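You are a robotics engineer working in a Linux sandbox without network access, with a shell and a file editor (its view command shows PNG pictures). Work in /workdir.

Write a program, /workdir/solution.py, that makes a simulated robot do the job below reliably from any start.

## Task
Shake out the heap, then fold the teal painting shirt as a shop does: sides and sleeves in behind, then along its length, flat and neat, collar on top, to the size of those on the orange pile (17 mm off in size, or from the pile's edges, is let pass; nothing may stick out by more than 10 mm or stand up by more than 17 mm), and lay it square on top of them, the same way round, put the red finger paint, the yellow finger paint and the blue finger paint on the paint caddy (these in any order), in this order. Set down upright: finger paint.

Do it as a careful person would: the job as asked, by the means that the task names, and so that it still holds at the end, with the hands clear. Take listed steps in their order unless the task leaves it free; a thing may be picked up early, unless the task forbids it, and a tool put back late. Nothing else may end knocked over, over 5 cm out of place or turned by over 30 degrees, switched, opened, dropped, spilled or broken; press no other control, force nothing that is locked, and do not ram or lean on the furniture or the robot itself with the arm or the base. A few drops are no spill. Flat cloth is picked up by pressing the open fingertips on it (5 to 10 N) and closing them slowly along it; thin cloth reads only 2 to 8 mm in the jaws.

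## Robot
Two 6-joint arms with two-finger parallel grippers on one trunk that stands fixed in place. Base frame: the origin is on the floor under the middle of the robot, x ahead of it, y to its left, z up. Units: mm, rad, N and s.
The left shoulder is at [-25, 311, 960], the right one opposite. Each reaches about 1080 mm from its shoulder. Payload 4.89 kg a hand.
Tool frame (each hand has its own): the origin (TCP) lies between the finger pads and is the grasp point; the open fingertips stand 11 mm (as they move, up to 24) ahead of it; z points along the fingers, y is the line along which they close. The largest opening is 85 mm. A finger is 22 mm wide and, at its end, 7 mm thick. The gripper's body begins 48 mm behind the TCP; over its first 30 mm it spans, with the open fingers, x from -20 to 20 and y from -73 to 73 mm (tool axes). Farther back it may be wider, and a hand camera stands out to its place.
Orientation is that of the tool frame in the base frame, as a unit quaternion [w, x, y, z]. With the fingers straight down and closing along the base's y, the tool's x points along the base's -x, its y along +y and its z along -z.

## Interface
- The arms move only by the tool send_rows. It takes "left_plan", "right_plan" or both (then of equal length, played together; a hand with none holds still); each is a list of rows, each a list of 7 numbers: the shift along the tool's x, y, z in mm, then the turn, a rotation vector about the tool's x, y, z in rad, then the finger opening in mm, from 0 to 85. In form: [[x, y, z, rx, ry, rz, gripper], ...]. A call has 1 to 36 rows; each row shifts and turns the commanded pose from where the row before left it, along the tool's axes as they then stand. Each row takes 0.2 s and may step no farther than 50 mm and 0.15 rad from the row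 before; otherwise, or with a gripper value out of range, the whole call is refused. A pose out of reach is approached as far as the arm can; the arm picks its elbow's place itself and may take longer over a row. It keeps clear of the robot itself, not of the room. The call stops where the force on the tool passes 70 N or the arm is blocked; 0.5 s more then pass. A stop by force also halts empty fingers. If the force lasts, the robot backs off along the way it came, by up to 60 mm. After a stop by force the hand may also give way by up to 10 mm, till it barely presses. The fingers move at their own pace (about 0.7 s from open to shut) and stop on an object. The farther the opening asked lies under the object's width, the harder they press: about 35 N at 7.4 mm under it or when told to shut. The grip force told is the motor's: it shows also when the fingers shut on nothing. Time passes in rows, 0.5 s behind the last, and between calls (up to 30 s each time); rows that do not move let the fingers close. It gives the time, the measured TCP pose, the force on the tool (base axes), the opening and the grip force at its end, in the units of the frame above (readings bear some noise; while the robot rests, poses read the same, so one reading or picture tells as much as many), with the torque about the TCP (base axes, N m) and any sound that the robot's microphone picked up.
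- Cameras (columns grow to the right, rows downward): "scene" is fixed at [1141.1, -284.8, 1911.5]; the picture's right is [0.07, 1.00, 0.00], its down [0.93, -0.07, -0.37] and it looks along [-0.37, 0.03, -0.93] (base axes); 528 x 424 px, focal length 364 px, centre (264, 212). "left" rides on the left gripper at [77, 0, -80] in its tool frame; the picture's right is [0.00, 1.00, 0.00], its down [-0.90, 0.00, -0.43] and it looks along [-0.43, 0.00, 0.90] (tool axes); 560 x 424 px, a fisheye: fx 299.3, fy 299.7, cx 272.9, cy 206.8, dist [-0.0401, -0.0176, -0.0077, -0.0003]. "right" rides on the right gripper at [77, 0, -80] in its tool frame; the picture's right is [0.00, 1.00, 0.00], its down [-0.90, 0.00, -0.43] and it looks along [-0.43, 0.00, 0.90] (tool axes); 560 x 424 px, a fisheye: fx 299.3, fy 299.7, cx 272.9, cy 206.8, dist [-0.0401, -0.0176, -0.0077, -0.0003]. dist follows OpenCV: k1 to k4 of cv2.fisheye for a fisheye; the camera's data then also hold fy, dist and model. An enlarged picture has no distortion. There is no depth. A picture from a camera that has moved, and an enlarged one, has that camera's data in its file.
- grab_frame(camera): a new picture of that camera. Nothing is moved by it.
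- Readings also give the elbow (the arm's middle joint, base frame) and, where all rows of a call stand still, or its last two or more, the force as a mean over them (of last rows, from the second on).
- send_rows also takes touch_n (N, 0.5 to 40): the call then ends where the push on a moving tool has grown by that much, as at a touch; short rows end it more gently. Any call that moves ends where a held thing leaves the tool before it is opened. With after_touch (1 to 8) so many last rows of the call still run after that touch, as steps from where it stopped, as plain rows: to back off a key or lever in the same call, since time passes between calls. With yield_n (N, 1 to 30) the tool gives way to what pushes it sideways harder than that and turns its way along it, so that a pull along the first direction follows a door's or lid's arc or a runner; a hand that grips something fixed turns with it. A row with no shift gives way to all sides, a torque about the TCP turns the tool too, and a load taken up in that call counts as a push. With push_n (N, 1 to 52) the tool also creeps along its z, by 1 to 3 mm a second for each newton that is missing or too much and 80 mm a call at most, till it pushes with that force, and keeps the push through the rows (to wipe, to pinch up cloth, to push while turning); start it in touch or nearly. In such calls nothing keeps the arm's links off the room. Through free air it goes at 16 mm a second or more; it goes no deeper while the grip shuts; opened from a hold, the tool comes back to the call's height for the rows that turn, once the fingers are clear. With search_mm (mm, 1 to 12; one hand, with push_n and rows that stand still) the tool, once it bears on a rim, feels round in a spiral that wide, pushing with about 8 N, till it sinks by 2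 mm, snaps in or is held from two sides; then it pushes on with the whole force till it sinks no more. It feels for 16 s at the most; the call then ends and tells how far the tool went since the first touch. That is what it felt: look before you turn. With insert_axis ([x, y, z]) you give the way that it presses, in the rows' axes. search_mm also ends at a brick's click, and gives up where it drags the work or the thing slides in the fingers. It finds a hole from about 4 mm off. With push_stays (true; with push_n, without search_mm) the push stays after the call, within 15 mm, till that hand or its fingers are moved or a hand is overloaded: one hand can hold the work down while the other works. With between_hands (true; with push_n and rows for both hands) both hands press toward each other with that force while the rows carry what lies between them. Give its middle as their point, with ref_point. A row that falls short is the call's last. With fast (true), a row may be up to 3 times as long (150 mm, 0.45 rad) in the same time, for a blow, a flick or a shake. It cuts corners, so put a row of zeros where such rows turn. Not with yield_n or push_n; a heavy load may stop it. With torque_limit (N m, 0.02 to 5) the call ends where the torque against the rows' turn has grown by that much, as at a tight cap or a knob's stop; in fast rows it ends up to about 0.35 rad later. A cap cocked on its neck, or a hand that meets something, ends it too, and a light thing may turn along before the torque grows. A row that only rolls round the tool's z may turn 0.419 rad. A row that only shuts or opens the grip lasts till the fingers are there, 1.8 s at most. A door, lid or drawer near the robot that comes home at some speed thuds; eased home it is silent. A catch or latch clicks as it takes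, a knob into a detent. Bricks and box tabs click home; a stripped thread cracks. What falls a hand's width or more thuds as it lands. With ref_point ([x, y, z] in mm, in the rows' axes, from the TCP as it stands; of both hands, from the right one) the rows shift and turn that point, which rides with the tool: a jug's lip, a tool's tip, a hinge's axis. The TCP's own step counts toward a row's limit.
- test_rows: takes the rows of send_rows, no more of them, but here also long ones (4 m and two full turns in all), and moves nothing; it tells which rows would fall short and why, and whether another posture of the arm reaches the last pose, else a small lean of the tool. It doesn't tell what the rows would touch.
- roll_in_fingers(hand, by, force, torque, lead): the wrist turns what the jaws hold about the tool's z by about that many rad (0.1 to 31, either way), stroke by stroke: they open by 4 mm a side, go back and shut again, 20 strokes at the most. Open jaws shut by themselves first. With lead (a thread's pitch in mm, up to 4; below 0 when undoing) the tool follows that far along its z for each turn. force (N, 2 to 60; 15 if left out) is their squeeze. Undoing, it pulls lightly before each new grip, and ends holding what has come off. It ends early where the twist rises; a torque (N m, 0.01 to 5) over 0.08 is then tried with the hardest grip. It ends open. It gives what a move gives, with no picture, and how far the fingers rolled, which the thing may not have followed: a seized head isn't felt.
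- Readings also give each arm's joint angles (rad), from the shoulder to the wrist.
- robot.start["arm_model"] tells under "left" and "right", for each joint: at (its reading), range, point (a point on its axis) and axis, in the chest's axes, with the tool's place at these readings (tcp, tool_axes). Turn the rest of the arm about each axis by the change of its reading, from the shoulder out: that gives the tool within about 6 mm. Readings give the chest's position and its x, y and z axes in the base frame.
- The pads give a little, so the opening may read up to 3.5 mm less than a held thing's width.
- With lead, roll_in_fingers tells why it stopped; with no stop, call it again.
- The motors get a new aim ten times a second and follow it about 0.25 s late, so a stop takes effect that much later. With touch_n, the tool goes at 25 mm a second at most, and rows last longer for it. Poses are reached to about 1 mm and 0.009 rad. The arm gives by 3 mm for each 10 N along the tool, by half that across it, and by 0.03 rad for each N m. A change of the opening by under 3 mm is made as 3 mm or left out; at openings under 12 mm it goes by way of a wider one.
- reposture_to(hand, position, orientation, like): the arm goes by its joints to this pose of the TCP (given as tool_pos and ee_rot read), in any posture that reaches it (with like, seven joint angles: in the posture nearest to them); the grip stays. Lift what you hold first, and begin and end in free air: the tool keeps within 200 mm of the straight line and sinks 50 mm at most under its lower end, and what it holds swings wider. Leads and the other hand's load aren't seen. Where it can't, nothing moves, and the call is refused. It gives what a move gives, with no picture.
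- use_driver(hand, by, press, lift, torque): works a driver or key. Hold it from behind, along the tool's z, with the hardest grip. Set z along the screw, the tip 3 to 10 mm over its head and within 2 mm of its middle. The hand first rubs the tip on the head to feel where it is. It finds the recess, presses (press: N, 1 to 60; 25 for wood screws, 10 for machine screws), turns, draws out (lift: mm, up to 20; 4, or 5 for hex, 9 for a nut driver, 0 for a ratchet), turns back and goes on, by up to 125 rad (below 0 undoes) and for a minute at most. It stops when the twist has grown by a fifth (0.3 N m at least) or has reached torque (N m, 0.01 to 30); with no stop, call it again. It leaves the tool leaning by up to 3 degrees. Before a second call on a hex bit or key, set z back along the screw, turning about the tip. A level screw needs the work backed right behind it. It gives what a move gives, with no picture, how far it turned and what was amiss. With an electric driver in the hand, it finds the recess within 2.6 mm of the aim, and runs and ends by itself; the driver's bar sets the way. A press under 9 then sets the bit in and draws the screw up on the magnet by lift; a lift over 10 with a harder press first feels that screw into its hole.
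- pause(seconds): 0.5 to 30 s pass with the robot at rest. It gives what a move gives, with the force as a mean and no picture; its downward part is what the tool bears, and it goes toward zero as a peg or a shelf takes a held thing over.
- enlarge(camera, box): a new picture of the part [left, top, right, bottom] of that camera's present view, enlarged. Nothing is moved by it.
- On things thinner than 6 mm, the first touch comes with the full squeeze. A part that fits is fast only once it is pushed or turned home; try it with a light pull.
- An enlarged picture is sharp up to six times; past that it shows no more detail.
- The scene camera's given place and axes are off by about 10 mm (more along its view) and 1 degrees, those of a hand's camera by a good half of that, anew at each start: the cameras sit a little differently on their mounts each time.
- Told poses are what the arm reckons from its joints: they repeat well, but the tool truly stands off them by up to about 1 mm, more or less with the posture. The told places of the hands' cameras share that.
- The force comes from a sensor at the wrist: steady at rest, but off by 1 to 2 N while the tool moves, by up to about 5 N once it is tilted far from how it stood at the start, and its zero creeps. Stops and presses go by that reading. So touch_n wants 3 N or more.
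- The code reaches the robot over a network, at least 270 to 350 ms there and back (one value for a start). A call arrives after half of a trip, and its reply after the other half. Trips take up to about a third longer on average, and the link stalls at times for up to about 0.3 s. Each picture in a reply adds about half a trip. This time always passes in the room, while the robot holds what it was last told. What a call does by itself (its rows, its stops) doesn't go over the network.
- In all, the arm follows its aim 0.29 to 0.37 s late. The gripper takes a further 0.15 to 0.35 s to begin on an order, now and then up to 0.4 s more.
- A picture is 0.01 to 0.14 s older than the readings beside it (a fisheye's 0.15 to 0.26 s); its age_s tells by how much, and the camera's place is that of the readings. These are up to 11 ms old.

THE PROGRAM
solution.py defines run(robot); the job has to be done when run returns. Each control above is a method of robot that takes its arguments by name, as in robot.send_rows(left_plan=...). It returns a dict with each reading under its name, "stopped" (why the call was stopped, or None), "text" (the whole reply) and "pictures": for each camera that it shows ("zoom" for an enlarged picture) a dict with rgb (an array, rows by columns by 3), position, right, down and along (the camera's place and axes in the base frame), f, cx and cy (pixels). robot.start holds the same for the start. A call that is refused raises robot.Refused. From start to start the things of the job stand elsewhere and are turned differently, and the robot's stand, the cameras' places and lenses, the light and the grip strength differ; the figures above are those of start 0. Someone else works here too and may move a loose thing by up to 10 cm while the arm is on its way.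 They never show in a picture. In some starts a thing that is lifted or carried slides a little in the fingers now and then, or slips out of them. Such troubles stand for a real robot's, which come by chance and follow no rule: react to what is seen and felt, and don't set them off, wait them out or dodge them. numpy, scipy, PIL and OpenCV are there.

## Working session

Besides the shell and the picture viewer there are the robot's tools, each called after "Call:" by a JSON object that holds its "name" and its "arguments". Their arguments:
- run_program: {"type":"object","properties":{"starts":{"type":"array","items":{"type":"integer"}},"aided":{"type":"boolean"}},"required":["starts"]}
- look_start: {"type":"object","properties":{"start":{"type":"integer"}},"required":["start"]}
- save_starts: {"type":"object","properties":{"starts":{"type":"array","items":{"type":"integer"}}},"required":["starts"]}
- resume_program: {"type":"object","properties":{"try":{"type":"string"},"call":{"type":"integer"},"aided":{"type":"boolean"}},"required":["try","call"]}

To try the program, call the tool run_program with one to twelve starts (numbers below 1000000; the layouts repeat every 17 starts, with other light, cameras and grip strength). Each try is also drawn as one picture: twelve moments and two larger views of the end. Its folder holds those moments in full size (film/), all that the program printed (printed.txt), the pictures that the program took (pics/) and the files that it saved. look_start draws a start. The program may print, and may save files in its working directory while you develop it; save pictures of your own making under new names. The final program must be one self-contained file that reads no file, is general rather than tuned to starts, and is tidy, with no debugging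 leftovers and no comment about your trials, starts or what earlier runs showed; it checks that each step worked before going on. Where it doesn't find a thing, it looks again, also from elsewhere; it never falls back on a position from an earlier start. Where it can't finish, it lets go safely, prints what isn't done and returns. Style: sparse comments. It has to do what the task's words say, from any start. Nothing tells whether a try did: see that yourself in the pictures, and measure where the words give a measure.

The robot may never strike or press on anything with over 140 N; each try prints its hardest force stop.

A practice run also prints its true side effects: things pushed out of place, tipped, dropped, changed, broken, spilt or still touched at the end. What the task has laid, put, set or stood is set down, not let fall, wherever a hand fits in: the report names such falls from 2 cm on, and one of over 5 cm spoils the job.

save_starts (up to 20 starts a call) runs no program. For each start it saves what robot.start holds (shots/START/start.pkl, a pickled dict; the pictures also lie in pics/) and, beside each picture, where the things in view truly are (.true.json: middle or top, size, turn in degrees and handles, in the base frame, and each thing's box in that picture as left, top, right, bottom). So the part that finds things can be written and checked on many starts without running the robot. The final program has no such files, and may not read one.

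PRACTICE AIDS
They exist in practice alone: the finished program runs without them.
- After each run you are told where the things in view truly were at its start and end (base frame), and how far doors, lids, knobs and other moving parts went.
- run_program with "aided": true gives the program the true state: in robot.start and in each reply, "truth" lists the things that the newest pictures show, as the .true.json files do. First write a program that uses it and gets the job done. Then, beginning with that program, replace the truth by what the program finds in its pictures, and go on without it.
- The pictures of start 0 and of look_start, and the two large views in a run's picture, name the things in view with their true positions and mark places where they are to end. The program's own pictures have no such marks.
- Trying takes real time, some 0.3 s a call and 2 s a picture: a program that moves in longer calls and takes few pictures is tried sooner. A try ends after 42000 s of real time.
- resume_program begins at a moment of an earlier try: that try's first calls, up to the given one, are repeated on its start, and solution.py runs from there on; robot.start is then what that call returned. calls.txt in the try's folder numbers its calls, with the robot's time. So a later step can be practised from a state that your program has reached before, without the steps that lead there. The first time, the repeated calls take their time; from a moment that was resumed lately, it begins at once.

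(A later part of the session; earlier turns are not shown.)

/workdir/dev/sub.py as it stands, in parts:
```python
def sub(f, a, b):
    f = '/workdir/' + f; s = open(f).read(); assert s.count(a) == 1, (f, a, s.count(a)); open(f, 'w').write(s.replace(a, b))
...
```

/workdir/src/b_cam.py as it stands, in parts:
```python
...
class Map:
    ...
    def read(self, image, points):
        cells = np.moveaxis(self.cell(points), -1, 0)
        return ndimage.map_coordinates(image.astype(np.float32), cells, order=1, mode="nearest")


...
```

```bash
cd /workdir && mkdir -p old/src_ctx7 && cp src/* old/src_ctx7/ && python3 - <<'E'
exec(open('/workdir/dev/sub.py').read())
print(open('/workdir/dev/sub.py').read())
E
cat dev/dry.py; cat src/b_cam.py src/d_find.py src/d_pots.py
```

```text
def sub(f, a, b):
    f = '/workdir/' + f; s = open(f).read(); assert s.count(a) == 1, (f, a, s.count(a)); open(f, 'w').write(s.replace(a, b))
def between(f, a, b, new):
    f = '/workdir/' + f; s = open(f).read(); i = s.index(a); j = s.index(b, i) if b else len(s); open(f, 'w').write(s[:i] + new + s[j:])

"""Dry run of solution.py against a fake robot that follows the rows, with made-up shirt masks."""
import sys, pickle, json, os, numpy as np
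from scipy.spatial.transform import Rotation as Ro
src = open('/workdir/solution.py').read()
class Fake:
    class Refused(Exception): pass
    def __init__(f, s):
        f.start = pickle.load(open(f'/workdir/shots/{s}/start.pkl', 'rb')); f.st = dict(f.start); f.t = 0; f.st.pop('pictures')
        f.things = json.load(open(f'/workdir/shots/{s}/pics/000_scene.true.json'))['things']; f.st['stopped'] = None
    def send_rows(f, fast=False, touch_n=None, **k):
        for h in ('left', 'right'):
            if h + '_plan' not in k: continue
            w, x, y, z = f.st[h + '_ee_rot']; R = Ro.from_quat([x, y, z, w]); p = np.array(f.st[h + '_tool_pos']); rows = k[h + '_plan']; assert len(rows) <= 36
            for i, r in enumerate(rows):
                if np.linalg.norm(r[:3]) > 50 * (3 if fast else 1) or np.linalg.norm(r[3:6]) > .15 * (3 if fast else 1): print('TOO LONG', h, i, np.round(r, 2), 't', f.t)
                p = p + R.apply(r[:3]); R = R * Ro.from_rotvec(r[3:6])
            x, y, z, w = R.as_quat(); f.st[h + '_ee_rot'] = [w, x, y, z]; f.st[h + '_tool_pos'] = list(p); f.st[h + '_opening'] = 41 if rows[-1][6] == 37 else max(5.4, rows[-1][6]); f.st[h + '_force'] = [0, 0, 9 * (p[2] < 770)]
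        f.t += .2 * len(rows) + 1.2; f.st['time'] = round(f.t, 1); return dict(f.st)
    def grab_frame(f, camera): return dict(f.st, pictures={camera: f.start['pictures'][camera]})
    def enlarge(f, camera, box): return dict(f.st, pictures={'zoom': f.start['pictures'][camera]})
    def pause(f, seconds): return dict(f.st)
os.makedirs('/tmp/dry', exist_ok=True); os.chdir('/tmp/dry')
for s in (range(17) if sys.argv[1] == 'all' else map(int, sys.argv[1].split(','))):
    open('log.txt', 'w').close(); g = {}; exec(src, g); F = Fake(s); g['F'] = F; g['LAYOUT'] = s; exec(open('/workdir/dev/hook.py').read(), g); g['run'](F)
    print('#', s, 't', round(F.t), ''.join('\n' + l[:170].rstrip() for l in open('log.txt') if len(sys.argv) > 2 or any(w in l for w in ('SPARE', 'SHORT', 'TROUBLE', 'GRASP', 'ahead'))))
# ---------------------------------------------------------------- pictures

class Picture:
    """A picture whose camera pose is read through the mount corrections found so far."""

    def __init__(self, data, camera, mounts):
        self.data, self.camera, self.mounts = data, camera, mounts
        self.rgb = np.ascontiguousarray(data["rgb"])
        self.fisheye = data.get("model") == "fisheye"
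        self.focal = np.array([data["f"], data.get("fy", data["f"])])
        self.centre = np.array([data["cx"], data["cy"]]) - 0.5
        axes = np.column_stack([data["right"], data["down"], data["along"]])
        self.axes = Rotation.from_matrix(axes).as_matrix()

    def pose(self):
        fix = self.mounts[self.camera]
        return np.asarray(self.data["position"]) + self.axes @ fix[:3], self.axes @ turn(fix[3:])

    def _bend(self, t):
        return t * (1 + sum(k * t ** (2 * i + 2) for i, k in enumerate(self.data["dist"])))

    def pixels(self, points):
        origin, axes = self.pose()
        c = (np.asarray(points, float) - origin) @ axes
        if self.fisheye:
            r = np.hypot(c[..., 0], c[..., 1]) + 1e-9
            t = np.arctan2(r, c[..., 2])
            scale = np.where(t < 1.15, self._bend(t), 9.0) / r
        else:
            scale = 1 / np.maximum(c[..., 2], 1e-3)
        return self.centre + self.focal * c[..., :2] * scale[..., None]

    def rays(self, pixels):
        v = (np.asarray(pixels, float) - self.centre) / self.focal
        if self.fisheye:
            r = np.linalg.norm(v, axis=-1) + 1e-9
            grid = np.linspace(0, 1.3, 400)
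            v = v * (np.tan(np.interp(r, self._bend(grid), grid)) / r)[..., None]
        d = np.concatenate([v, np.ones_like(v[..., :1])], -1) @ self.pose()[1].T
        return d / np.linalg.norm(d, axis=-1, keepdims=True)

    def on_plane(self, pixels, z):
        origin, d = self.pose()[0], self.rays(pixels)
        return origin + d * ((z - origin[2]) / d[..., 2])[..., None]

    def sample(self, points, image=None):
        uv = self.pixels(points).astype(np.float32)
        return cv2.remap(self.rgb if image is None else image, uv[..., 0], uv[..., 1], cv2.INTER_LINEAR)


class Map:
    """A level grid: rows run along the base's x, columns along its y."""

    def __init__(self, centre, half, z, step=1.0):
        half = np.broadcast_to(half, 2)
        self.origin, self.z, self.step = np.asarray(centre[:2], float) - half, z, step
        self.shape = tuple(int(2 * h / step) for h in half)
        self.points = self.place(np.moveaxis(np.indices(self.shape), 0, -1))

    def place(self, cells):
        xy = self.origin + np.asarray(cells, float) * self.step
        return np.concatenate([xy, np.full_like(xy[..., :1], self.z)], -1)

    def cell(self, points):
        return (np.asarray(points, float)[..., :2] - self.origin) / self.step

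    def read(self, image, points):
        cells = np.moveaxis(self.cell(points), -1, 0)
        return ndimage.map_coordinates(image.astype(np.float32), cells, order=1, mode="nearest")


def hsv(rgb):
    h, s, v = np.moveaxis(cv2.cvtColor(rgb.astype(np.float32) / 255, cv2.COLOR_RGB2HSV), -1, 0)
    return h, s, v


def is_wood(rgb):
    h, s, v = hsv(rgb)
    return (h > 15) & (h < 58) & (s > 0.08) & (s < 0.66) & (v > 0.25)


def disc(radius):
    return cv2.getStructuringElement(cv2.MORPH_ELLIPSE, (2 * int(radius) + 1,) * 2)


def opened(mask, radius):
    return cv2.morphologyEx(mask.astype(np.uint8), cv2.MORPH_OPEN, disc(radius)) > 0


def closed(mask, radius):
    return cv2.morphologyEx(mask.astype(np.uint8), cv2.MORPH_CLOSE, disc(radius)) > 0


def blobs(mask, least=1):
    """The connected parts of a mask, the largest first."""
    labels, count = ndimage.label(mask)
    sizes = np.bincount(labels.ravel(), minlength=count + 1)[1:]
    return [labels == i + 1 for i in np.argsort(-sizes) if sizes[i] >= least]


# ---------------------------------------------------------------- calibration on the table's grain

def grain(picture, grid):
    rgb = picture.sample(grid.points)
    origin = picture.pose()[0]
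    steep = np.linalg.norm(grid.points - origin, axis=-1) < 1.75 * (origin[2] - grid.z)
    good = cv2.erode((is_wood(rgb) & steep).astype(np.uint8), disc(3))
    tone = np.log(rgb[..., 1:].astype(np.float32).sum(-1) + 20)

    def smooth(sigma):
        weight = good.astype(np.float32)
        return cv2.GaussianBlur(tone * weight, (0, 0), sigma) / (cv2.GaussianBlur(weight, (0, 0), sigma) + 1e-4)

    fine = (smooth(0.8) - smooth(3.0)) * good
    # The grain runs mostly one way; weighting the changes along it pins down both directions.
    return fine + 2.5 * cv2.Sobel(cv2.GaussianBlur(fine, (0, 0), 1.0), -1, 1, 0, ksize=1) * good, good


def match_grain(a, b, grid, reach, half=20):
    """Places in a, where they show in b, and how sharply that is known."""
    (ta, ga), (tb, gb) = a, b
    found, pad = [], half + reach
    both = cv2.blur((ga & gb).astype(np.float32), (2 * half, 2 * half))
    for i in range(pad, grid.shape[0] - pad, half + 4):
        for j in range(pad, grid.shape[1] - pad, half + 4):
            if both[i, j] < 0.85:
                continue
            score = cv2.matchTemplate(tb[i - pad:i + pad, j - pad:j + pad],
                                      ta[i - half:i + half, j - half:j + half], cv2.TM_CCOEFF_NORMED)
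            r, c = np.unravel_index(np.argmax(score), score.shape)
            if score[r, c] < 0.6 or not (0 < r < 2 * reach and 0 < c < 2 * reach):
                continue
            s = score[r - 1:r + 2, c - 1:c + 2].astype(float)
            cross = (s[0, 2] + s[2, 0] - s[0, 0] - s[2, 2]) / 4
            curve = np.array([[2 * s[1, 1] - s[0, 1] - s[2, 1], cross], [cross, 2 * s[1, 1] - s[1, 0] - s[1, 2]]])
            if np.linalg.eigvalsh(curve)[0] < 0.01:
                continue
            shift = np.linalg.solve(curve, [(s[2, 1] - s[0, 1]) / 2, (s[1, 2] - s[1, 0]) / 2])
            found.append((grid.place([i, j]), grid.place([i + r - reach, j + c - reach] + shift),
                          np.linalg.cholesky(curve / 0.15).T))
    return found


def calibrate(pictures, mounts, grid):
    """Corrects the mounts so that all pictures agree on the table top; gives the matches per camera."""
    names = list(mounts)
    prior = np.concatenate([[9, 9, 14, .014, .014, .014] if n == "scene" else [4, 4, 5, .008, .008, .008]
                            for n in names])
    for reach, loose in ((22, 3.0), (8, 1.0), (3, 0.6)):
        grains = [grain(p, grid) for p in pictures]
        pairs = []
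        for i, a in enumerate(pictures):
            for j, b in enumerate(pictures[:i]):
                if a.camera == b.camera == "scene":
                    continue
                found = match_grain(grains[i], grains[j], grid, reach)
                if len(found) >= 3:
                    pa, pb, weight = map(np.array, zip(*found))
                    pairs.append((a, a.pixels(pa), b, b.pixels(pb), weight))

        def residuals(x):
            mounts.update(zip(names, (x * prior).reshape(-1, 6)))
            gaps = [np.einsum("nij,nj->ni", w, (a.on_plane(ua, grid.z) - b.on_plane(ub, grid.z))[:, :2]).ravel()
                    for a, ua, b, ub, w in pairs]
            return np.concatenate(gaps + [0.4 * loose * x])

        start = np.concatenate([mounts[n] for n in names]) / prior
        fit = least_squares(residuals, start, loss="cauchy" if reach < 20 else "soft_l1", f_scale=loose, max_nfev=30)
        residuals(fit.x)
    return {n: sum(len(ua) for a, ua, b, _, _ in pairs if n in (a.camera, b.camera)) for n in names}


# ---------------------------------------------------------------- finding things

TABLE = 740.0
PILE_TOP = TABLE + 34
FOLDED = np.array([229.0, 189.0])
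PRINT_DOTS = {175: (-82, -28), 335: (-90, 12), 0: (-66, 39), 48: (-38, 30), 125: (-28, 0), 222: (-39, -31)}


def hue_gap(h, hue):
    return np.abs((h - hue + 180) % 360 - 180)


def middle(mask):
    return np.argwhere(mask).mean(0)


def hull(mask):
    filled = np.zeros(mask.shape, np.uint8)
    cv2.fillConvexPoly(filled, cv2.convexHull(np.argwhere(mask)[:, ::-1].astype(np.int32)), 1)
    return filled > 0


def is_teal(rgb):
    h, s, v = hsv(rgb)
    return (hue_gap(h, 172) < 23) & (s > 0.3) & (v > 0.05)


def is_orange(rgb):
    h, s, v = hsv(rgb)
    return (hue_gap(h, 22) < 16) & (s > 0.62) & (v > 0.15)


def is_pale(rgb):
    _, s, v = hsv(rgb)
    return (s < 0.3) & (v > 0.25)


def shirt_mask(picture, grid):
    """The teal shirt with its print, or None."""
    rgb = picture.sample(grid.points)
    parts = blobs(opened(is_teal(rgb), 2 / grid.step), 3000 / grid.step ** 2)
    if not parts:
        return None
    inner = hull(parts[0]) & ~is_wood(rgb) & ~is_orange(rgb) | hull(parts[0]) & is_pale(rgb)
    return ndimage.binary_fill_holes(blobs(parts[0] | opened(inner & (hsv(rgb)[2] > 0.5), 5 / grid.step))[0])


def find_edge(picture, y):
    """The x of the table's near edge, over the stretch of y given."""
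    grid = Map([640, np.mean(y)], [160, np.ptp(y) / 2], TABLE, 1.0)
    rgb = np.median(picture.sample(grid.points).astype(float), axis=1)
    tone = ndimage.gaussian_filter1d(rgb[:, 0] + rgb[:, 1] - rgb[:, 2], 2.5, order=1)
    return grid.origin[0] + np.argmax(tone[5:-5]) + 5


def find_orange(picture):
    grid = Map([880, 0], [260, 560], PILE_TOP - 8, 3.0)
    rgb = picture.sample(grid.points)
    for part in blobs(opened(is_orange(rgb), 2), 1500):
        if (hull(part) & is_pale(rgb)).sum() > 200:
            return grid.place(np.argwhere(hull(part)))
    return None


def find_print(picture, grid, shirt):
    """The middle and heading of the folded shirt that a mask covers, by its print, or None."""
    rgb = picture.sample(grid.points)
    for part in blobs(opened(is_pale(rgb) & hull(shirt), 2), 3000):
        oval = hull(part)
        white = np.median(rgb[part], axis=0)
        h, s, _ = hsv(np.clip(rgb * (220 / white), 0, 255))
        seen, model = [], []
        for dot in blobs(opened(oval & (s > 0.3), 4), 150):
            tone = np.degrees(np.angle(np.exp(1j * rad(h[dot])).mean()))
            hue = min(PRINT_DOTS, key=lambda k: hue_gap(tone, k))
            if dot.sum() < 800 and hue_gap(tone, hue) < 20:
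                seen.append(complex(*grid.place(middle(dot))[:2]))
                model.append(complex(*PRINT_DOTS[hue]))
        if len(seen) >= 4:
            seen, model = np.array(seen), np.array(model)
            angle = np.angle(np.sum((seen - seen.mean()) * np.conj(model - model.mean())))
            shifts = seen - model * np.exp(1j * angle)
            if np.abs(shifts - shifts.mean()).max() < 9:
                return np.array([shifts.mean().real, shifts.mean().imag, grid.z]), angle
    return None


def outline(mask, grid):
    line = max(cv2.findContours(mask.astype(np.uint8), cv2.RETR_EXTERNAL, cv2.CHAIN_APPROX_NONE)[0], key=len)
    return grid.place(line[:, 0, ::-1])


def footprint(pictures, grid):
    """Where all pictures show the shirt; what is raised off the table drops out."""
    mask, seen = np.ones(grid.shape, bool), np.zeros(grid.shape, bool)
    for picture in pictures:
        rgb = picture.sample(grid.points)
        teal = closed(is_teal(rgb), 3)
        mask &= teal | (rgb.max(-1) < 25)
        seen |= teal
    parts = blobs(opened(mask & seen, 2), 3000)
    return ndimage.binary_fill_holes(parts[0]) if parts else None


def low_ends(picture, centre):
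    """Rays to the low ends of the shirt that hangs about centre, and the shirt's mask."""
    origin = picture.pose()[0]
    across = np.cross(unit(at(centre - origin, 0)), UP)
    sheet = centre + np.arange(-130, 170)[:, None, None] * UP + np.arange(-170, 171)[:, None] * across
    r, g, b = np.moveaxis(cv2.GaussianBlur(picture.sample(sheet).astype(np.float32), (0, 0), 1.5), -1, 0)
    parts = blobs(opened((g - r > 0.28 * g) & (np.abs(b - 0.92 * g) < 0.25 * g + 3) | (r + g + b < 20), 4), 2500)
    parts = [part for part in parts if part[-1].any()]
    if not parts:
        return [], None
    low = ndimage.gaussian_filter1d(np.where(parts[0].any(0), parts[0].argmax(0), len(sheet)).astype(float), 1.5)
    ends = find_peaks(-low, prominence=7, distance=18)[0]
    rays = []
    for end in ends[low[ends] < low.min() + 65]:
        near = np.arange(max(0, end - 14), min(len(low), end + 15))
        rays.append(unit(sheet[int(low[end]), int(near[low[near] < low[end] + 5].mean())] - origin))
    return rays, picture.pixels(sheet[parts[0]][::5])


def hanging_ends(pictures, centre):
    """The two places that best explain the low ends in all pictures, or None."""
    views = [(picture, *low_ends(picture, centre)) for picture in pictures]
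    rays = [(picture.pose()[0], ray) for picture, found, _ in views for ray in found]
    origins, rays = (np.reshape([item[i] for item in rays], (-1, 3)) for i in (0, 1))
    points = (origins[:, None] + np.arange(170, 430, 4)[:, None] * rays[:, None]).reshape(-1, 3)
    if not len(points):
        return None
    miss = np.minimum(np.linalg.norm(np.cross(points[:, None] - origins, rays), axis=-1), 25) ** 2
    outside = sum(np.minimum(cKDTree(mask).query(picture.pixels(points))[0], 25) ** 2
                  for picture, _, mask in views if mask is not None)
    cost = np.minimum(miss[:, None], miss[None]).sum(-1) + outside + outside[:, None]
    gap = points[:, None] - points
    cost += 0.01 * (np.linalg.norm(gap[..., :2], axis=-1) - 75) ** 2 + 1e4 * (np.linalg.norm(gap, axis=-1) < 35)
    return points[list(np.unravel_index(np.argmin(cost), cost.shape))]


def side_of(mask, grid, p, u, first, last):
    """The mask's edge to the left of the line through p along u, between two distances: a point and a direction."""
    v, along = np.cross(UP, u), np.arange(first, last, 4.0)
    inside = grid.read(mask, p + along[:, None, None] * u + np.arange(-260.0, 260)[:, None] * v) > 0.5
    along, aside = along[inside.any(1)], 259.5 - inside[inside.any(1), ::-1].argmax(1)
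    if len(along) < 5:
        raise Trouble("the shirt does not lie as it should")
    slope = theilslopes(aside, along)[0]
    return p + np.median(aside - slope * along) * v, unit(u + slope * v)


def crossing(mask, grid, p, u):
    """Where the line through p along u enters and leaves the mask."""
    line = p + np.arange(-450.0, 450)[:, None] * u
    inside = np.flatnonzero(grid.read(mask, line) > 0.5)
    if not len(inside):
        raise Trouble("the shirt does not lie as it should")
    return line[inside[0]], line[inside[-1]]


POT_RADIUS, POT_HEIGHT = 21.0, 52.0
PAINT_HUES = {"red": (358, 18), "yellow": (52, 11.5), "blue": (222, 20)}
CADDY, CADDY_FLOOR, CADDY_RIM = np.array([130.0, 125.0]), TABLE + 11, TABLE + 36


def pot_skin():
    """Points on the painted parts of a pot, about its middle, and their normals times their areas."""
    skin = []
    for e in map(heading, rad(np.arange(0, 360, 10))):
        skin += [(20.5 * e + z * UP, 3 * 3.6 * e) for z in (-24.5, -21.5, -18.5, 9.5, 12.5, 15.5, 18.5, 21.5, 24.5)]
        skin += [(r * e + 26 * end * UP, 3 * 0.175 * r * end * UP) for r in np.arange(1.5, 21, 3) for end in (1, -1)]
    return [np.array(part) for part in zip(*skin)]


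def upright_to(axis):
    """The least turn that takes the vertical to an axis."""
    return turn(np.arccos(np.clip(axis[2], -1, 1)) * heading(azimuth(axis) + np.pi / 2))


def paint(picture, colour):
    """How much each pixel looks like the paint; yellow is judged against the wood, which it is close to."""
    wood = np.median(picture.rgb[is_wood(picture.rgb)], axis=0)
    gains = np.array([1.0, 0.83, 0.57]) * wood[0] / wood if colour == "yellow" else 1.0
    h, s, v = hsv(cv2.GaussianBlur(picture.rgb * gains, (0, 0), 0.8))
    hue, width = PAINT_HUES[colour]
    return (np.clip((width - hue_gap(h, hue)) / 3 + 0.5, 0, 1) * np.clip((s - 0.2) / 0.15, 0, 1) * (v > 0.1)).astype(np.float32)


def inside(caddy, p, margin=0.0):
    return bool((np.abs((p - caddy[0]) @ rz(caddy[1]))[:2] < CADDY / 2 - margin).all())


def find_pot(picture, colour, grid, caddy, standing=0.2):
    """The middle and the axis, toward the lid, of a pot within the grid, or None; standing favours an upright one."""
    painted, origin = paint(picture, colour), picture.pose()[0]
    points, areas = pot_skin()

    def agreement(centres, axis):
        Q = upright_to(axis)
        normals = areas @ Q.T
        facing = np.maximum(0, normals @ unit(origin - centres.mean(0)))
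        # Paint in the shade often doesn't show, so missing it costs little there.
        lit = np.clip(normals[:, 2] / np.linalg.norm(normals, axis=1), 0.15, 1)
        seen = picture.sample(centres[:, None] + points @ Q.T, painted)
        return (seen - lit * (1 - seen)) @ facing / (np.pi * POT_RADIUS ** 2)

    def resting(p, axis):
        return at(p, floor + POT_HEIGHT / 2 * abs(axis[2]) + POT_RADIUS * np.hypot(*axis[:2]))

    def refined(p, axis):
        def placed(x):
            leaning = unit(axis + upright_to(axis) @ [x[2], x[3], 0] / 40)
            leaning = leaning if axis[2] else unit(at(leaning, 0))
            return resting(p[:2] + x[:2], leaning), leaning

        fit = minimize(lambda x: 0.002 * np.hypot(x[2], x[3]) * abs(axis[2]) - agreement(placed(x)[0][None], placed(x)[1])[0],
                       np.zeros(4), method="Nelder-Mead", options=dict(initial_simplex=4 * np.eye(5, 4), xatol=0.2, fatol=0.002))
        return -fit.fun, *placed(fit.x)

    cover = picture.sample(grid.points, painted)
    cover = ndimage.uniform_filter(cover, int(40 / grid.step)) - ndimage.uniform_filter(cover, int(90 / grid.step))
    seen = grid.place(np.unravel_index(np.argmax(cover), cover.shape))
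    ring = at(seen, TABLE) + [[36 * heading(az) for az in rad(np.arange(0, 360, 10))]]
    floor = CADDY_FLOOR if inside(caddy, seen) else TABLE + 6 * (is_pale(picture.sample(ring)).mean() > 0.4)
    trials = []
    for axis in [UP] + [heading(az) for az in rad(np.arange(0, 360, 20))]:
        centres = Map(seen, 40, resting(seen, axis)[2], 4.0).points.reshape(-1, 3)
        scores = agreement(centres, axis)
        trials.append((scores.max() + axis[2], centres[scores.argmax()], axis))
    score, centre, axis = max((refined(p, axis) for _, p, axis in sorted(trials, key=lambda t: -t[0])[:3]),
                              key=lambda fit: fit[0] + standing * fit[2][2])
    return (centre, axis) if score > 0.4 else None


def rim_scores(picture, places, az, step):
    """How well a caddy fits at each place: its rim is light, and a dark wall shows on the camera's side of it."""
    tone = np.log(picture.sample(places).astype(np.float32)[..., :2].sum(-1) + 30)
    view = (picture.pose()[0] - places) @ rz(az)
    score = 0.0
    for axis in (0, 1):
        ridge = -ndimage.gaussian_filter1d(tone, 2.2 / step, axis, order=2) / step ** 2
        wall = np.clip(view[..., axis] / view[..., 2] / 0.2, -1, 1)
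        drop = tone - np.where(wall > 0, np.roll(tone, -round(5 / step), axis), np.roll(tone, round(5 / step), axis))
        line = np.tanh(ridge / 0.025) + np.abs(wall) * np.tanh(drop / 0.4)
        line = np.sqrt(np.maximum(0.01, ndimage.uniform_filter1d(line, int(106 / step), 1 - axis)))
        score += sum(np.roll(line, round(side * (CADDY[axis] / 2 - 2.5) / step), axis) for side in (1, -1)) / 4
    return score


def find_caddy(pictures, near, half):
    """The middle and heading of the caddy, or None."""
    headings = rad(np.arange(0, 180, 3))
    for step, reach in ((1.5, half), (1.0, 6)):
        grid, rim, fits = Map([0, 0], reach + 75, 0.0, step), int(72 / step), []
        for az in headings:
            places = at(near, CADDY_RIM) + grid.points @ rz(az).T
            score = np.mean([rim_scores(picture, places, az, step) for picture in pictures], axis=0)[rim:-rim, rim:-rim]
            fits.append((score.max(), places[rim:-rim, rim:-rim].reshape(-1, 3)[score.argmax()], az))
        score, near, az = max(fits, key=lambda fit: fit[0])
        headings = az + rad(np.arange(-3, 4))
    return (near, az) if score > 0.8 else None
```

```bash
cd /workdir && for r in runs/0{18,20,26,29,30,31}_*; do t=$(grep -h TROUBLE $r/log.txt | head -1); if [ -n "$t" ]; then echo "$r $(grep '^==' $r/log.txt | tail -1) $t"; fi; done; cat dev/hook.py; cat runs/030_start188/printed.txt; cat runs/030_start188/log.txt | cut -c1-220
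```

```text
runs/026_start156 == fold_onto_pile TROUBLE the shirt is out of reach
runs/026_start158 == pick TROUBLE the yellow paint cannot be reached
runs/029_start170 == fold_sides TROUBLE the shirt slipped from the fingers
runs/031_start204 == fold_sides TROUBLE an arm was stopped
runs/031_start207 == fold_sides TROUBLE an arm was stopped
runs/031_start209 == fold_sides TROUBLE an arm was stopped
runs/031_start210 == fold_sides TROUBLE an arm was stopped
runs/031_start212 == fold_sides TROUBLE an arm was stopped
runs/031_start213 == fold_sides TROUBLE an arm was stopped
runs/031_start215 == fold_sides TROUBLE an arm was stopped
runs/031_start216 == fold_sides TROUBLE an arm was stopped
calibrate = lambda *a: None
dump = lambda: None
_fe = find_edge
find_edge = lambda p, y: 591 if _fe(p, y) < 615 else 641
_fp = footprint
footprint = lambda pics, grid: _fp(pics[:1], grid)
_az = rad([-135, -90, -45, 15][LAYOUT % 4])
hanging_ends = lambda *a: np.array([HOOK + [8, 0, -480] + 65 * heading(_az), HOOK + [8, 0, -500] - 40 * heading(_az)])
def _fake(sh):
    s = sh.table
    grid = Map([s.edge + 190, s.right - 170], [260, 350], 744); x, y = grid.points[..., 0] - s.edge, grid.points[..., 1]
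    if TAG[0] == 'turn_over': yc = max(s.right - 185, -375); m = (x > 35) & (x < 330) & (abs(y - yc) < 165)
    elif TAG[0] == 'fold_sides': yc = max(s.right - 180, -330 + 0.9 * (s.edge - 590)); m = (x > 35 + 0.6 * abs(abs(y - yc) - 55)) & (x < 335) & (abs(y - yc) < 162)
    else: top = LEFTY[0] + 46; m = (x > 12) & (x < 186) & (y < top) & (y > top - 435)
    return m, grid
Shirt.look = _fake
_rel = Hands.release; LEFTY = [0]
def _r(s, paths, *a): LEFTY[0] = paths[0].p[1] + 20 * paths[0].R[1, 2]; _rel(s, paths, *a)
Hands.release = _r
_P = dict(zip(PAINT_HUES, [(np.array(t['centre']), UP if t['tilt'] < 45 else heading(np.pi)) for t in F.things if t['name'] == 'finger paint']))
_C = [(at(t['centre'], 776), rad(t['yaw'])) for t in F.things if 'caddy' in t['name']][0]
find_pot = lambda p, c, *a: _P[c]
find_caddy = lambda *a: _C
_sd = Paints.set_down
def _set(s, c, g):
    _sd(s, c, g); _P[c] = at(s.rig.told['right'][0], 780), UP; log('GRASP', c, np.degrees(g[:2]).round())
Paints.set_down = _set

_rg = Hands.rigid
def _rigid(h, az):
    st, pose = _rg(h, az); log('GRASP tilts', [round(np.degrees(np.arccos(-R[2, 2] * .9999))) for p, R in h.rig.told.values()]); return st, pose
Hands.rigid = _rigid
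1 grab r1 t=None  T[781,479,742][858,499,741][914,396,741][809,568,741][956,467,742] 0.2 848
VAR 0
== survey
4 send r2 t=4.9 |l[734,346,1002]F[0,2,1]o85.1|r[772,-173,966]F[-1,-1,0]o85.1
7 send r3 t=9.4 |l[796,324,1122]F[0,1,0]o85.1|r[821,-132,1083]F[0,0,-1]o85.1
10 send r3 t=14.1 |l[767,355,1013]F[1,2,1]o85.1|r[796,-155,977]F[0,-1,0]o85.1
13 send r3 t=19.3 |l[541,236,961]F[0,1,0]o85.1|r[571,-374,959]F[0,1,0]o85.1
edge 641.0 right 98 pile [926, 200, 774] 0.2
== hang_by_cuff
17 send r3 t=24.4 |l[886,439,960]F[0,1,0]o85.1|r[496,-140,909]F[-2,-1,0]o85.1
  spots ('left', [910, 402, 742], 'az', 25, 'tilt', 0)
19 send r9 t=27.4 |l[910,402,804]F[0,0,0]o31.5
20 send r33 t=29.8 |l[910,402,766]F[-1,0,6]o31.5 T[781,479,742][858,499,741][915,397,741][809,568,741][956,467,742] 0.2 847
21 send r26 t=31.3 |l[910,402,766]F[-2,0,8]o31.9 T[781,479,742][858,499,741][916,397,741][809,568,741][956,467,742] 0.2 847
22 send r30 t=32.9 |l[911,402,767]F[0,0,8]o2.9 T[781,479,742][858,498,741][914,403,741][809,568,741][956,467,742] 0.2 846
23 send r116 t=40.5 |l[579,20,1340]F[0,2,0]o2.9 T[569,71,850][619,35,1005][588,24,1315][647,28,869][544,-9,1093] 0.1 1330
== take_free_cuff
== find_free_cuff
24 send r18 t=42.0 |r[495,-140,909]F[-2,-2,0]o85.1 T[566,68,850][618,35,1005][588,24,1315][646,29,869][546,-11,1093] 0.1 1330
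25 grab r5 t=None  T[566,67,850][619,35,1005][588,24,1315][646,28,869][545,-11,1093] 0.1 1330
26 send r27 t=44.8 |r[574,-161,909]F[-2,0,0]o85.1 T[565,67,850][618,35,1005][588,24,1315][646,30,869][546,-12,1093] 0.1 1330
28 send r25 t=47.5 |r[653,-145,909]F[-1,0,1]o85.1 T[565,68,850][618,36,1004][588,24,1315][646,30,869][546,-12,1093] 0.1 1330
29 grab r4 t=None  T[565,68,850][618,35,1005][588,23,1315][646,30,869][546,-12,1093] 0.1 1330
30 send r23 t=50.1 |r[718,-96,909]F[-1,1,0]o85.1 T[565,68,850][618,36,1005][588,24,1315][646,30,869][546,-11,1093] 0.1 1330
31 grab r5 t=None  T[565,67,850][619,35,1005][588,23,1315][646,30,869][546,-12,1093] 0.1 1330
  -> find_free_cuff [[655.13675211  41.29591638 863.18850446]
 [568.00911643  63.03952215 857.73821575]]
32 send r22 t=52.9 |r[660,36,887]F[-1,2,1]o78.1 T[565,67,850][618,35,1005][588,24,1315][646,30,869][546,-12,1093] 0.1 1330
33 send r70 t=58.8 |r[660,37,887]F[-1,1,1]o4.8 T[566,65,850][622,40,1006][588,24,1315][657,38,873][550,-12,1092] 0.1 1330
== shake_and_spread
34 send r104 t=64.3 |l[570,119,1141]F[0,-1,0]o2.5|r[571,-292,1139]F[0,1,-1]o4.8 T[571,-235,826][555,64,811][571,121,1114][570,-303,1130][520,-77,1038] 0.19 1158
35 grab r6 t=None  T[575,-236,827][559,64,812][571,121,1114][571,-303,1130][518,-77,1040] 0.19 1159
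36 send r58 t=67.7 |l[570,118,1140]F[0,0,-1]o2.5|r[571,-292,1140]F[0,0,-1]o4.8 T[572,-235,825][553,65,810][571,121,1113][570,-302,1130][521,-77,1035] 0.19 1158
37 grab r6 t=None  T[573,-235,825][557,65,810][571,121,1113][570,-302,1130][521,-78,1034] 0.19 1158
38 send r138 t=77.0 |l[843,149,916]F[0,2,1]o40.5|r[767,-337,930]F[0,0,0]o39.5 T[747,-242,742][733,75,750][980,110,809][988,-300,746][907,-76,746] 0.66 814
39 send r3 t=80.5 |l[540,228,960]F[0,0,0]o40.5|r[571,-382,960]F[0,0,0]o39.5
== turn_over
  spots ('left', [749, 63, 744], 'az', -88, 'tilt', 0) ('right', [760, -222, 744], 'az', -268, 'tilt', 0)
41 send r2 t=83.9 |l[747,63,802]F[0,0,0]o32.5|r[761,-221,802]F[0,0,0]o31.5
42 send r19 t=86.3 |l[748,63,765]F[0,0,7]o32.9|r[761,-221,765]F[-2,-1,10]o32.5 T[746,-243,741][733,76,744][980,110,809][988,-300,746][907,-76,746] 0.66 814
43 send r29 t=88.3 |l[749,63,765]F[0,0,10]o32.9|r[761,-221,765]F[-2,0,10]o32.5 T[746,-243,741][735,77,744][980,110,809][988,-300,746][907,-76,746] 0.66 814
44 send r115 t=94.3 |l[749,63,766]F[2,0,11]o6.1|r[762,-221,766]F[2,1,10]o3.6 T[762,-240,743][749,75,746][983,108,807][986,-305,745][900,-76,746] 0.65 813
45 send r71 t=99.1 |l[657,63,1206]F[0,0,0]o3.2|r[658,-228,1205]F[0,0,0]o3.6 T[658,-247,1181][657,76,1183][639,115,860][638,-265,848][656,-87,783] 0.12 1194
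46 grab r4 t=None  T[658,-248,1181][657,76,1183][641,116,860][639,-261,848][648,-86,783] 0.12 1194
47 send r110 t=108.7 |l[844,111,894]F[0,2,0]o40.1|r[850,-274,892]F[0,0,0]o39.5 T[972,-237,760][973,66,755][785,125,748][767,-280,746][689,-85,742] 0.68 772
48 send r2 t=111.3 |l[540,228,961]F[0,0,0]o40.1|r[570,-382,959]F[0,1,0]o39.5
== fold_sides
  spots ('left', [712, -169, 744], 'az', 1, 'tilt', 10) ('right', [948, -173, 744], 'az', 1, 'tilt', 5)
50 send r3 t=116.0 |l[717,-169,804]F[0,1,0]o43.1|r[952,-173,801]F[0,0,0]o42.8
51 send r31 t=119.0 |l[717,-170,766]F[0,1,6]o41.6|r[953,-172,766]F[-2,0,9]o43.1 T[966,-235,759][973,66,755][785,125,748][767,-281,746][689,-85,742] 0.68 769
52 send r21 t=120.3 |l[717,-170,765]F[-1,1,9]o42.0|r[953,-172,766]F[-2,0,9]o43.1
53 send r59 t=124.1 |l[717,-169,767]F[1,3,9]o30.8|r[953,-173,767]F[0,0,8]o30.4 T[965,-228,759][979,61,755][785,125,748][767,-281,746][688,-87,742] 0.68 769
54 send r42 t=126.5 |l[717,-169,767]F[1,2,8]o4.0|r[953,-172,768]F[1,1,10]o4.4 T[962,-216,757][983,51,755][778,123,749][767,-282,744][687,-101,742] 0.67 768
55 send r74 t=131.7 |l[590,-19,1131]F[0,0,-1]o4.0|r[591,-333,1130]F[0,1,0]o4.4 T[559,-342,1067][612,-365,879][625,-50,799][575,-44,969][602,19,1041] 0.18 1123
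56 send r43 t=135.6 |r[591,-386,1130]F[0,2,0]o4.4 T[562,-398,1066][618,-399,878][610,-86,807][568,-75,975][601,7,1041] 0.13 1123
57 grab r4 t=None  T[562,-398,1066][617,-399,878][612,-86,807][568,-75,975][601,7,1041] 0.14 1123
58 send r103 t=144.4 |l[650,-20,776]F[2,4,3]o3.6|r[651,-382,775]F[0,-1,0]o4.0 T[708,-387,741][783,-394,746][692,-88,746][794,-73,745][739,8,748] 0.51 778
59 send r37 t=152.6 |l[540,228,962]F[0,0,0]o13.7|r[571,-383,960]F[0,0,0]o14.1 T[700,-385,742][775,-394,747][686,-89,745][788,-73,745][730,5,742] 0.51 769
== fold_onto_pile
  spots ('left', [693, -207, 744], 'az', 2, 'tilt', 25) ('right', [780, -203, 744], 'az', 2, 'tilt', 25)
62 send r3 t=157.8 |l[690,-207,808]F[1,2,1]o53.6|r[781,-204,806]F[0,1,1]o54.0
63 send r14 t=160.3 |l[692,-207,767]F[0,3,6]o54.0|r[780,-203,767]F[0,1,9]o54.7
64 send r16 t=161.6 |l[692,-207,767]F[-1,3,8]o54.0|r[780,-203,767]F[1,1,9]o54.7
65 send r55 t=165.6 |l[692,-208,770]F[2,2,7]o30.0|r[781,-203,770]F[-2,1,10]o30.4 T[700,-373,742][776,-391,743][686,-101,745][787,-84,745][730,-6,742] 0.48 770
66 send r123 t=171.6 |l[691,-208,770]F[1,1,9]o7.2|r[782,-204,771]F[0,0,11]o7.2 T[699,-364,743][780,-389,742][688,-109,745][789,-96,745][735,-19,742] 0.45 771
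   SPARE gap fold_onto_pile -4 7 / 32 [692, -193, 962] [783, -200, 964]
67 send r116 t=179.0 |l[942,245,1027]F[2,5,2]o6.1|r[943,154,1028]F[-2,-2,0]o5.1 T[981,247,837][982,155,825][967,211,885][987,166,877][998,191,833] 0.11 1031
  ahead 68 pitch 1.1
69 send r85 t=188.4 |l[540,230,962]F[0,0,0]o19.9|r[684,-92,920]F[-1,-1,0]o19.9 T[1006,249,793][999,161,802][955,206,803][980,173,804][1022,198,784] 0.29 819
70 send r2 t=191.9 |l[540,230,962]F[0,0,0]o19.9|r[571,-382,960]F[0,1,0]o19.9
72 send r2 t=195.3 |l[892,203,950]F[0,2,1]o84.7
74 send r1 t=197.8 |l[944,198,952]F[0,0,0]o84.7
76 send r2 t=200.9 |l[890,180,949]F[1,2,1]o84.7
78 send r2 t=204.5 |l[895,227,948]F[1,2,0]o84.7
```

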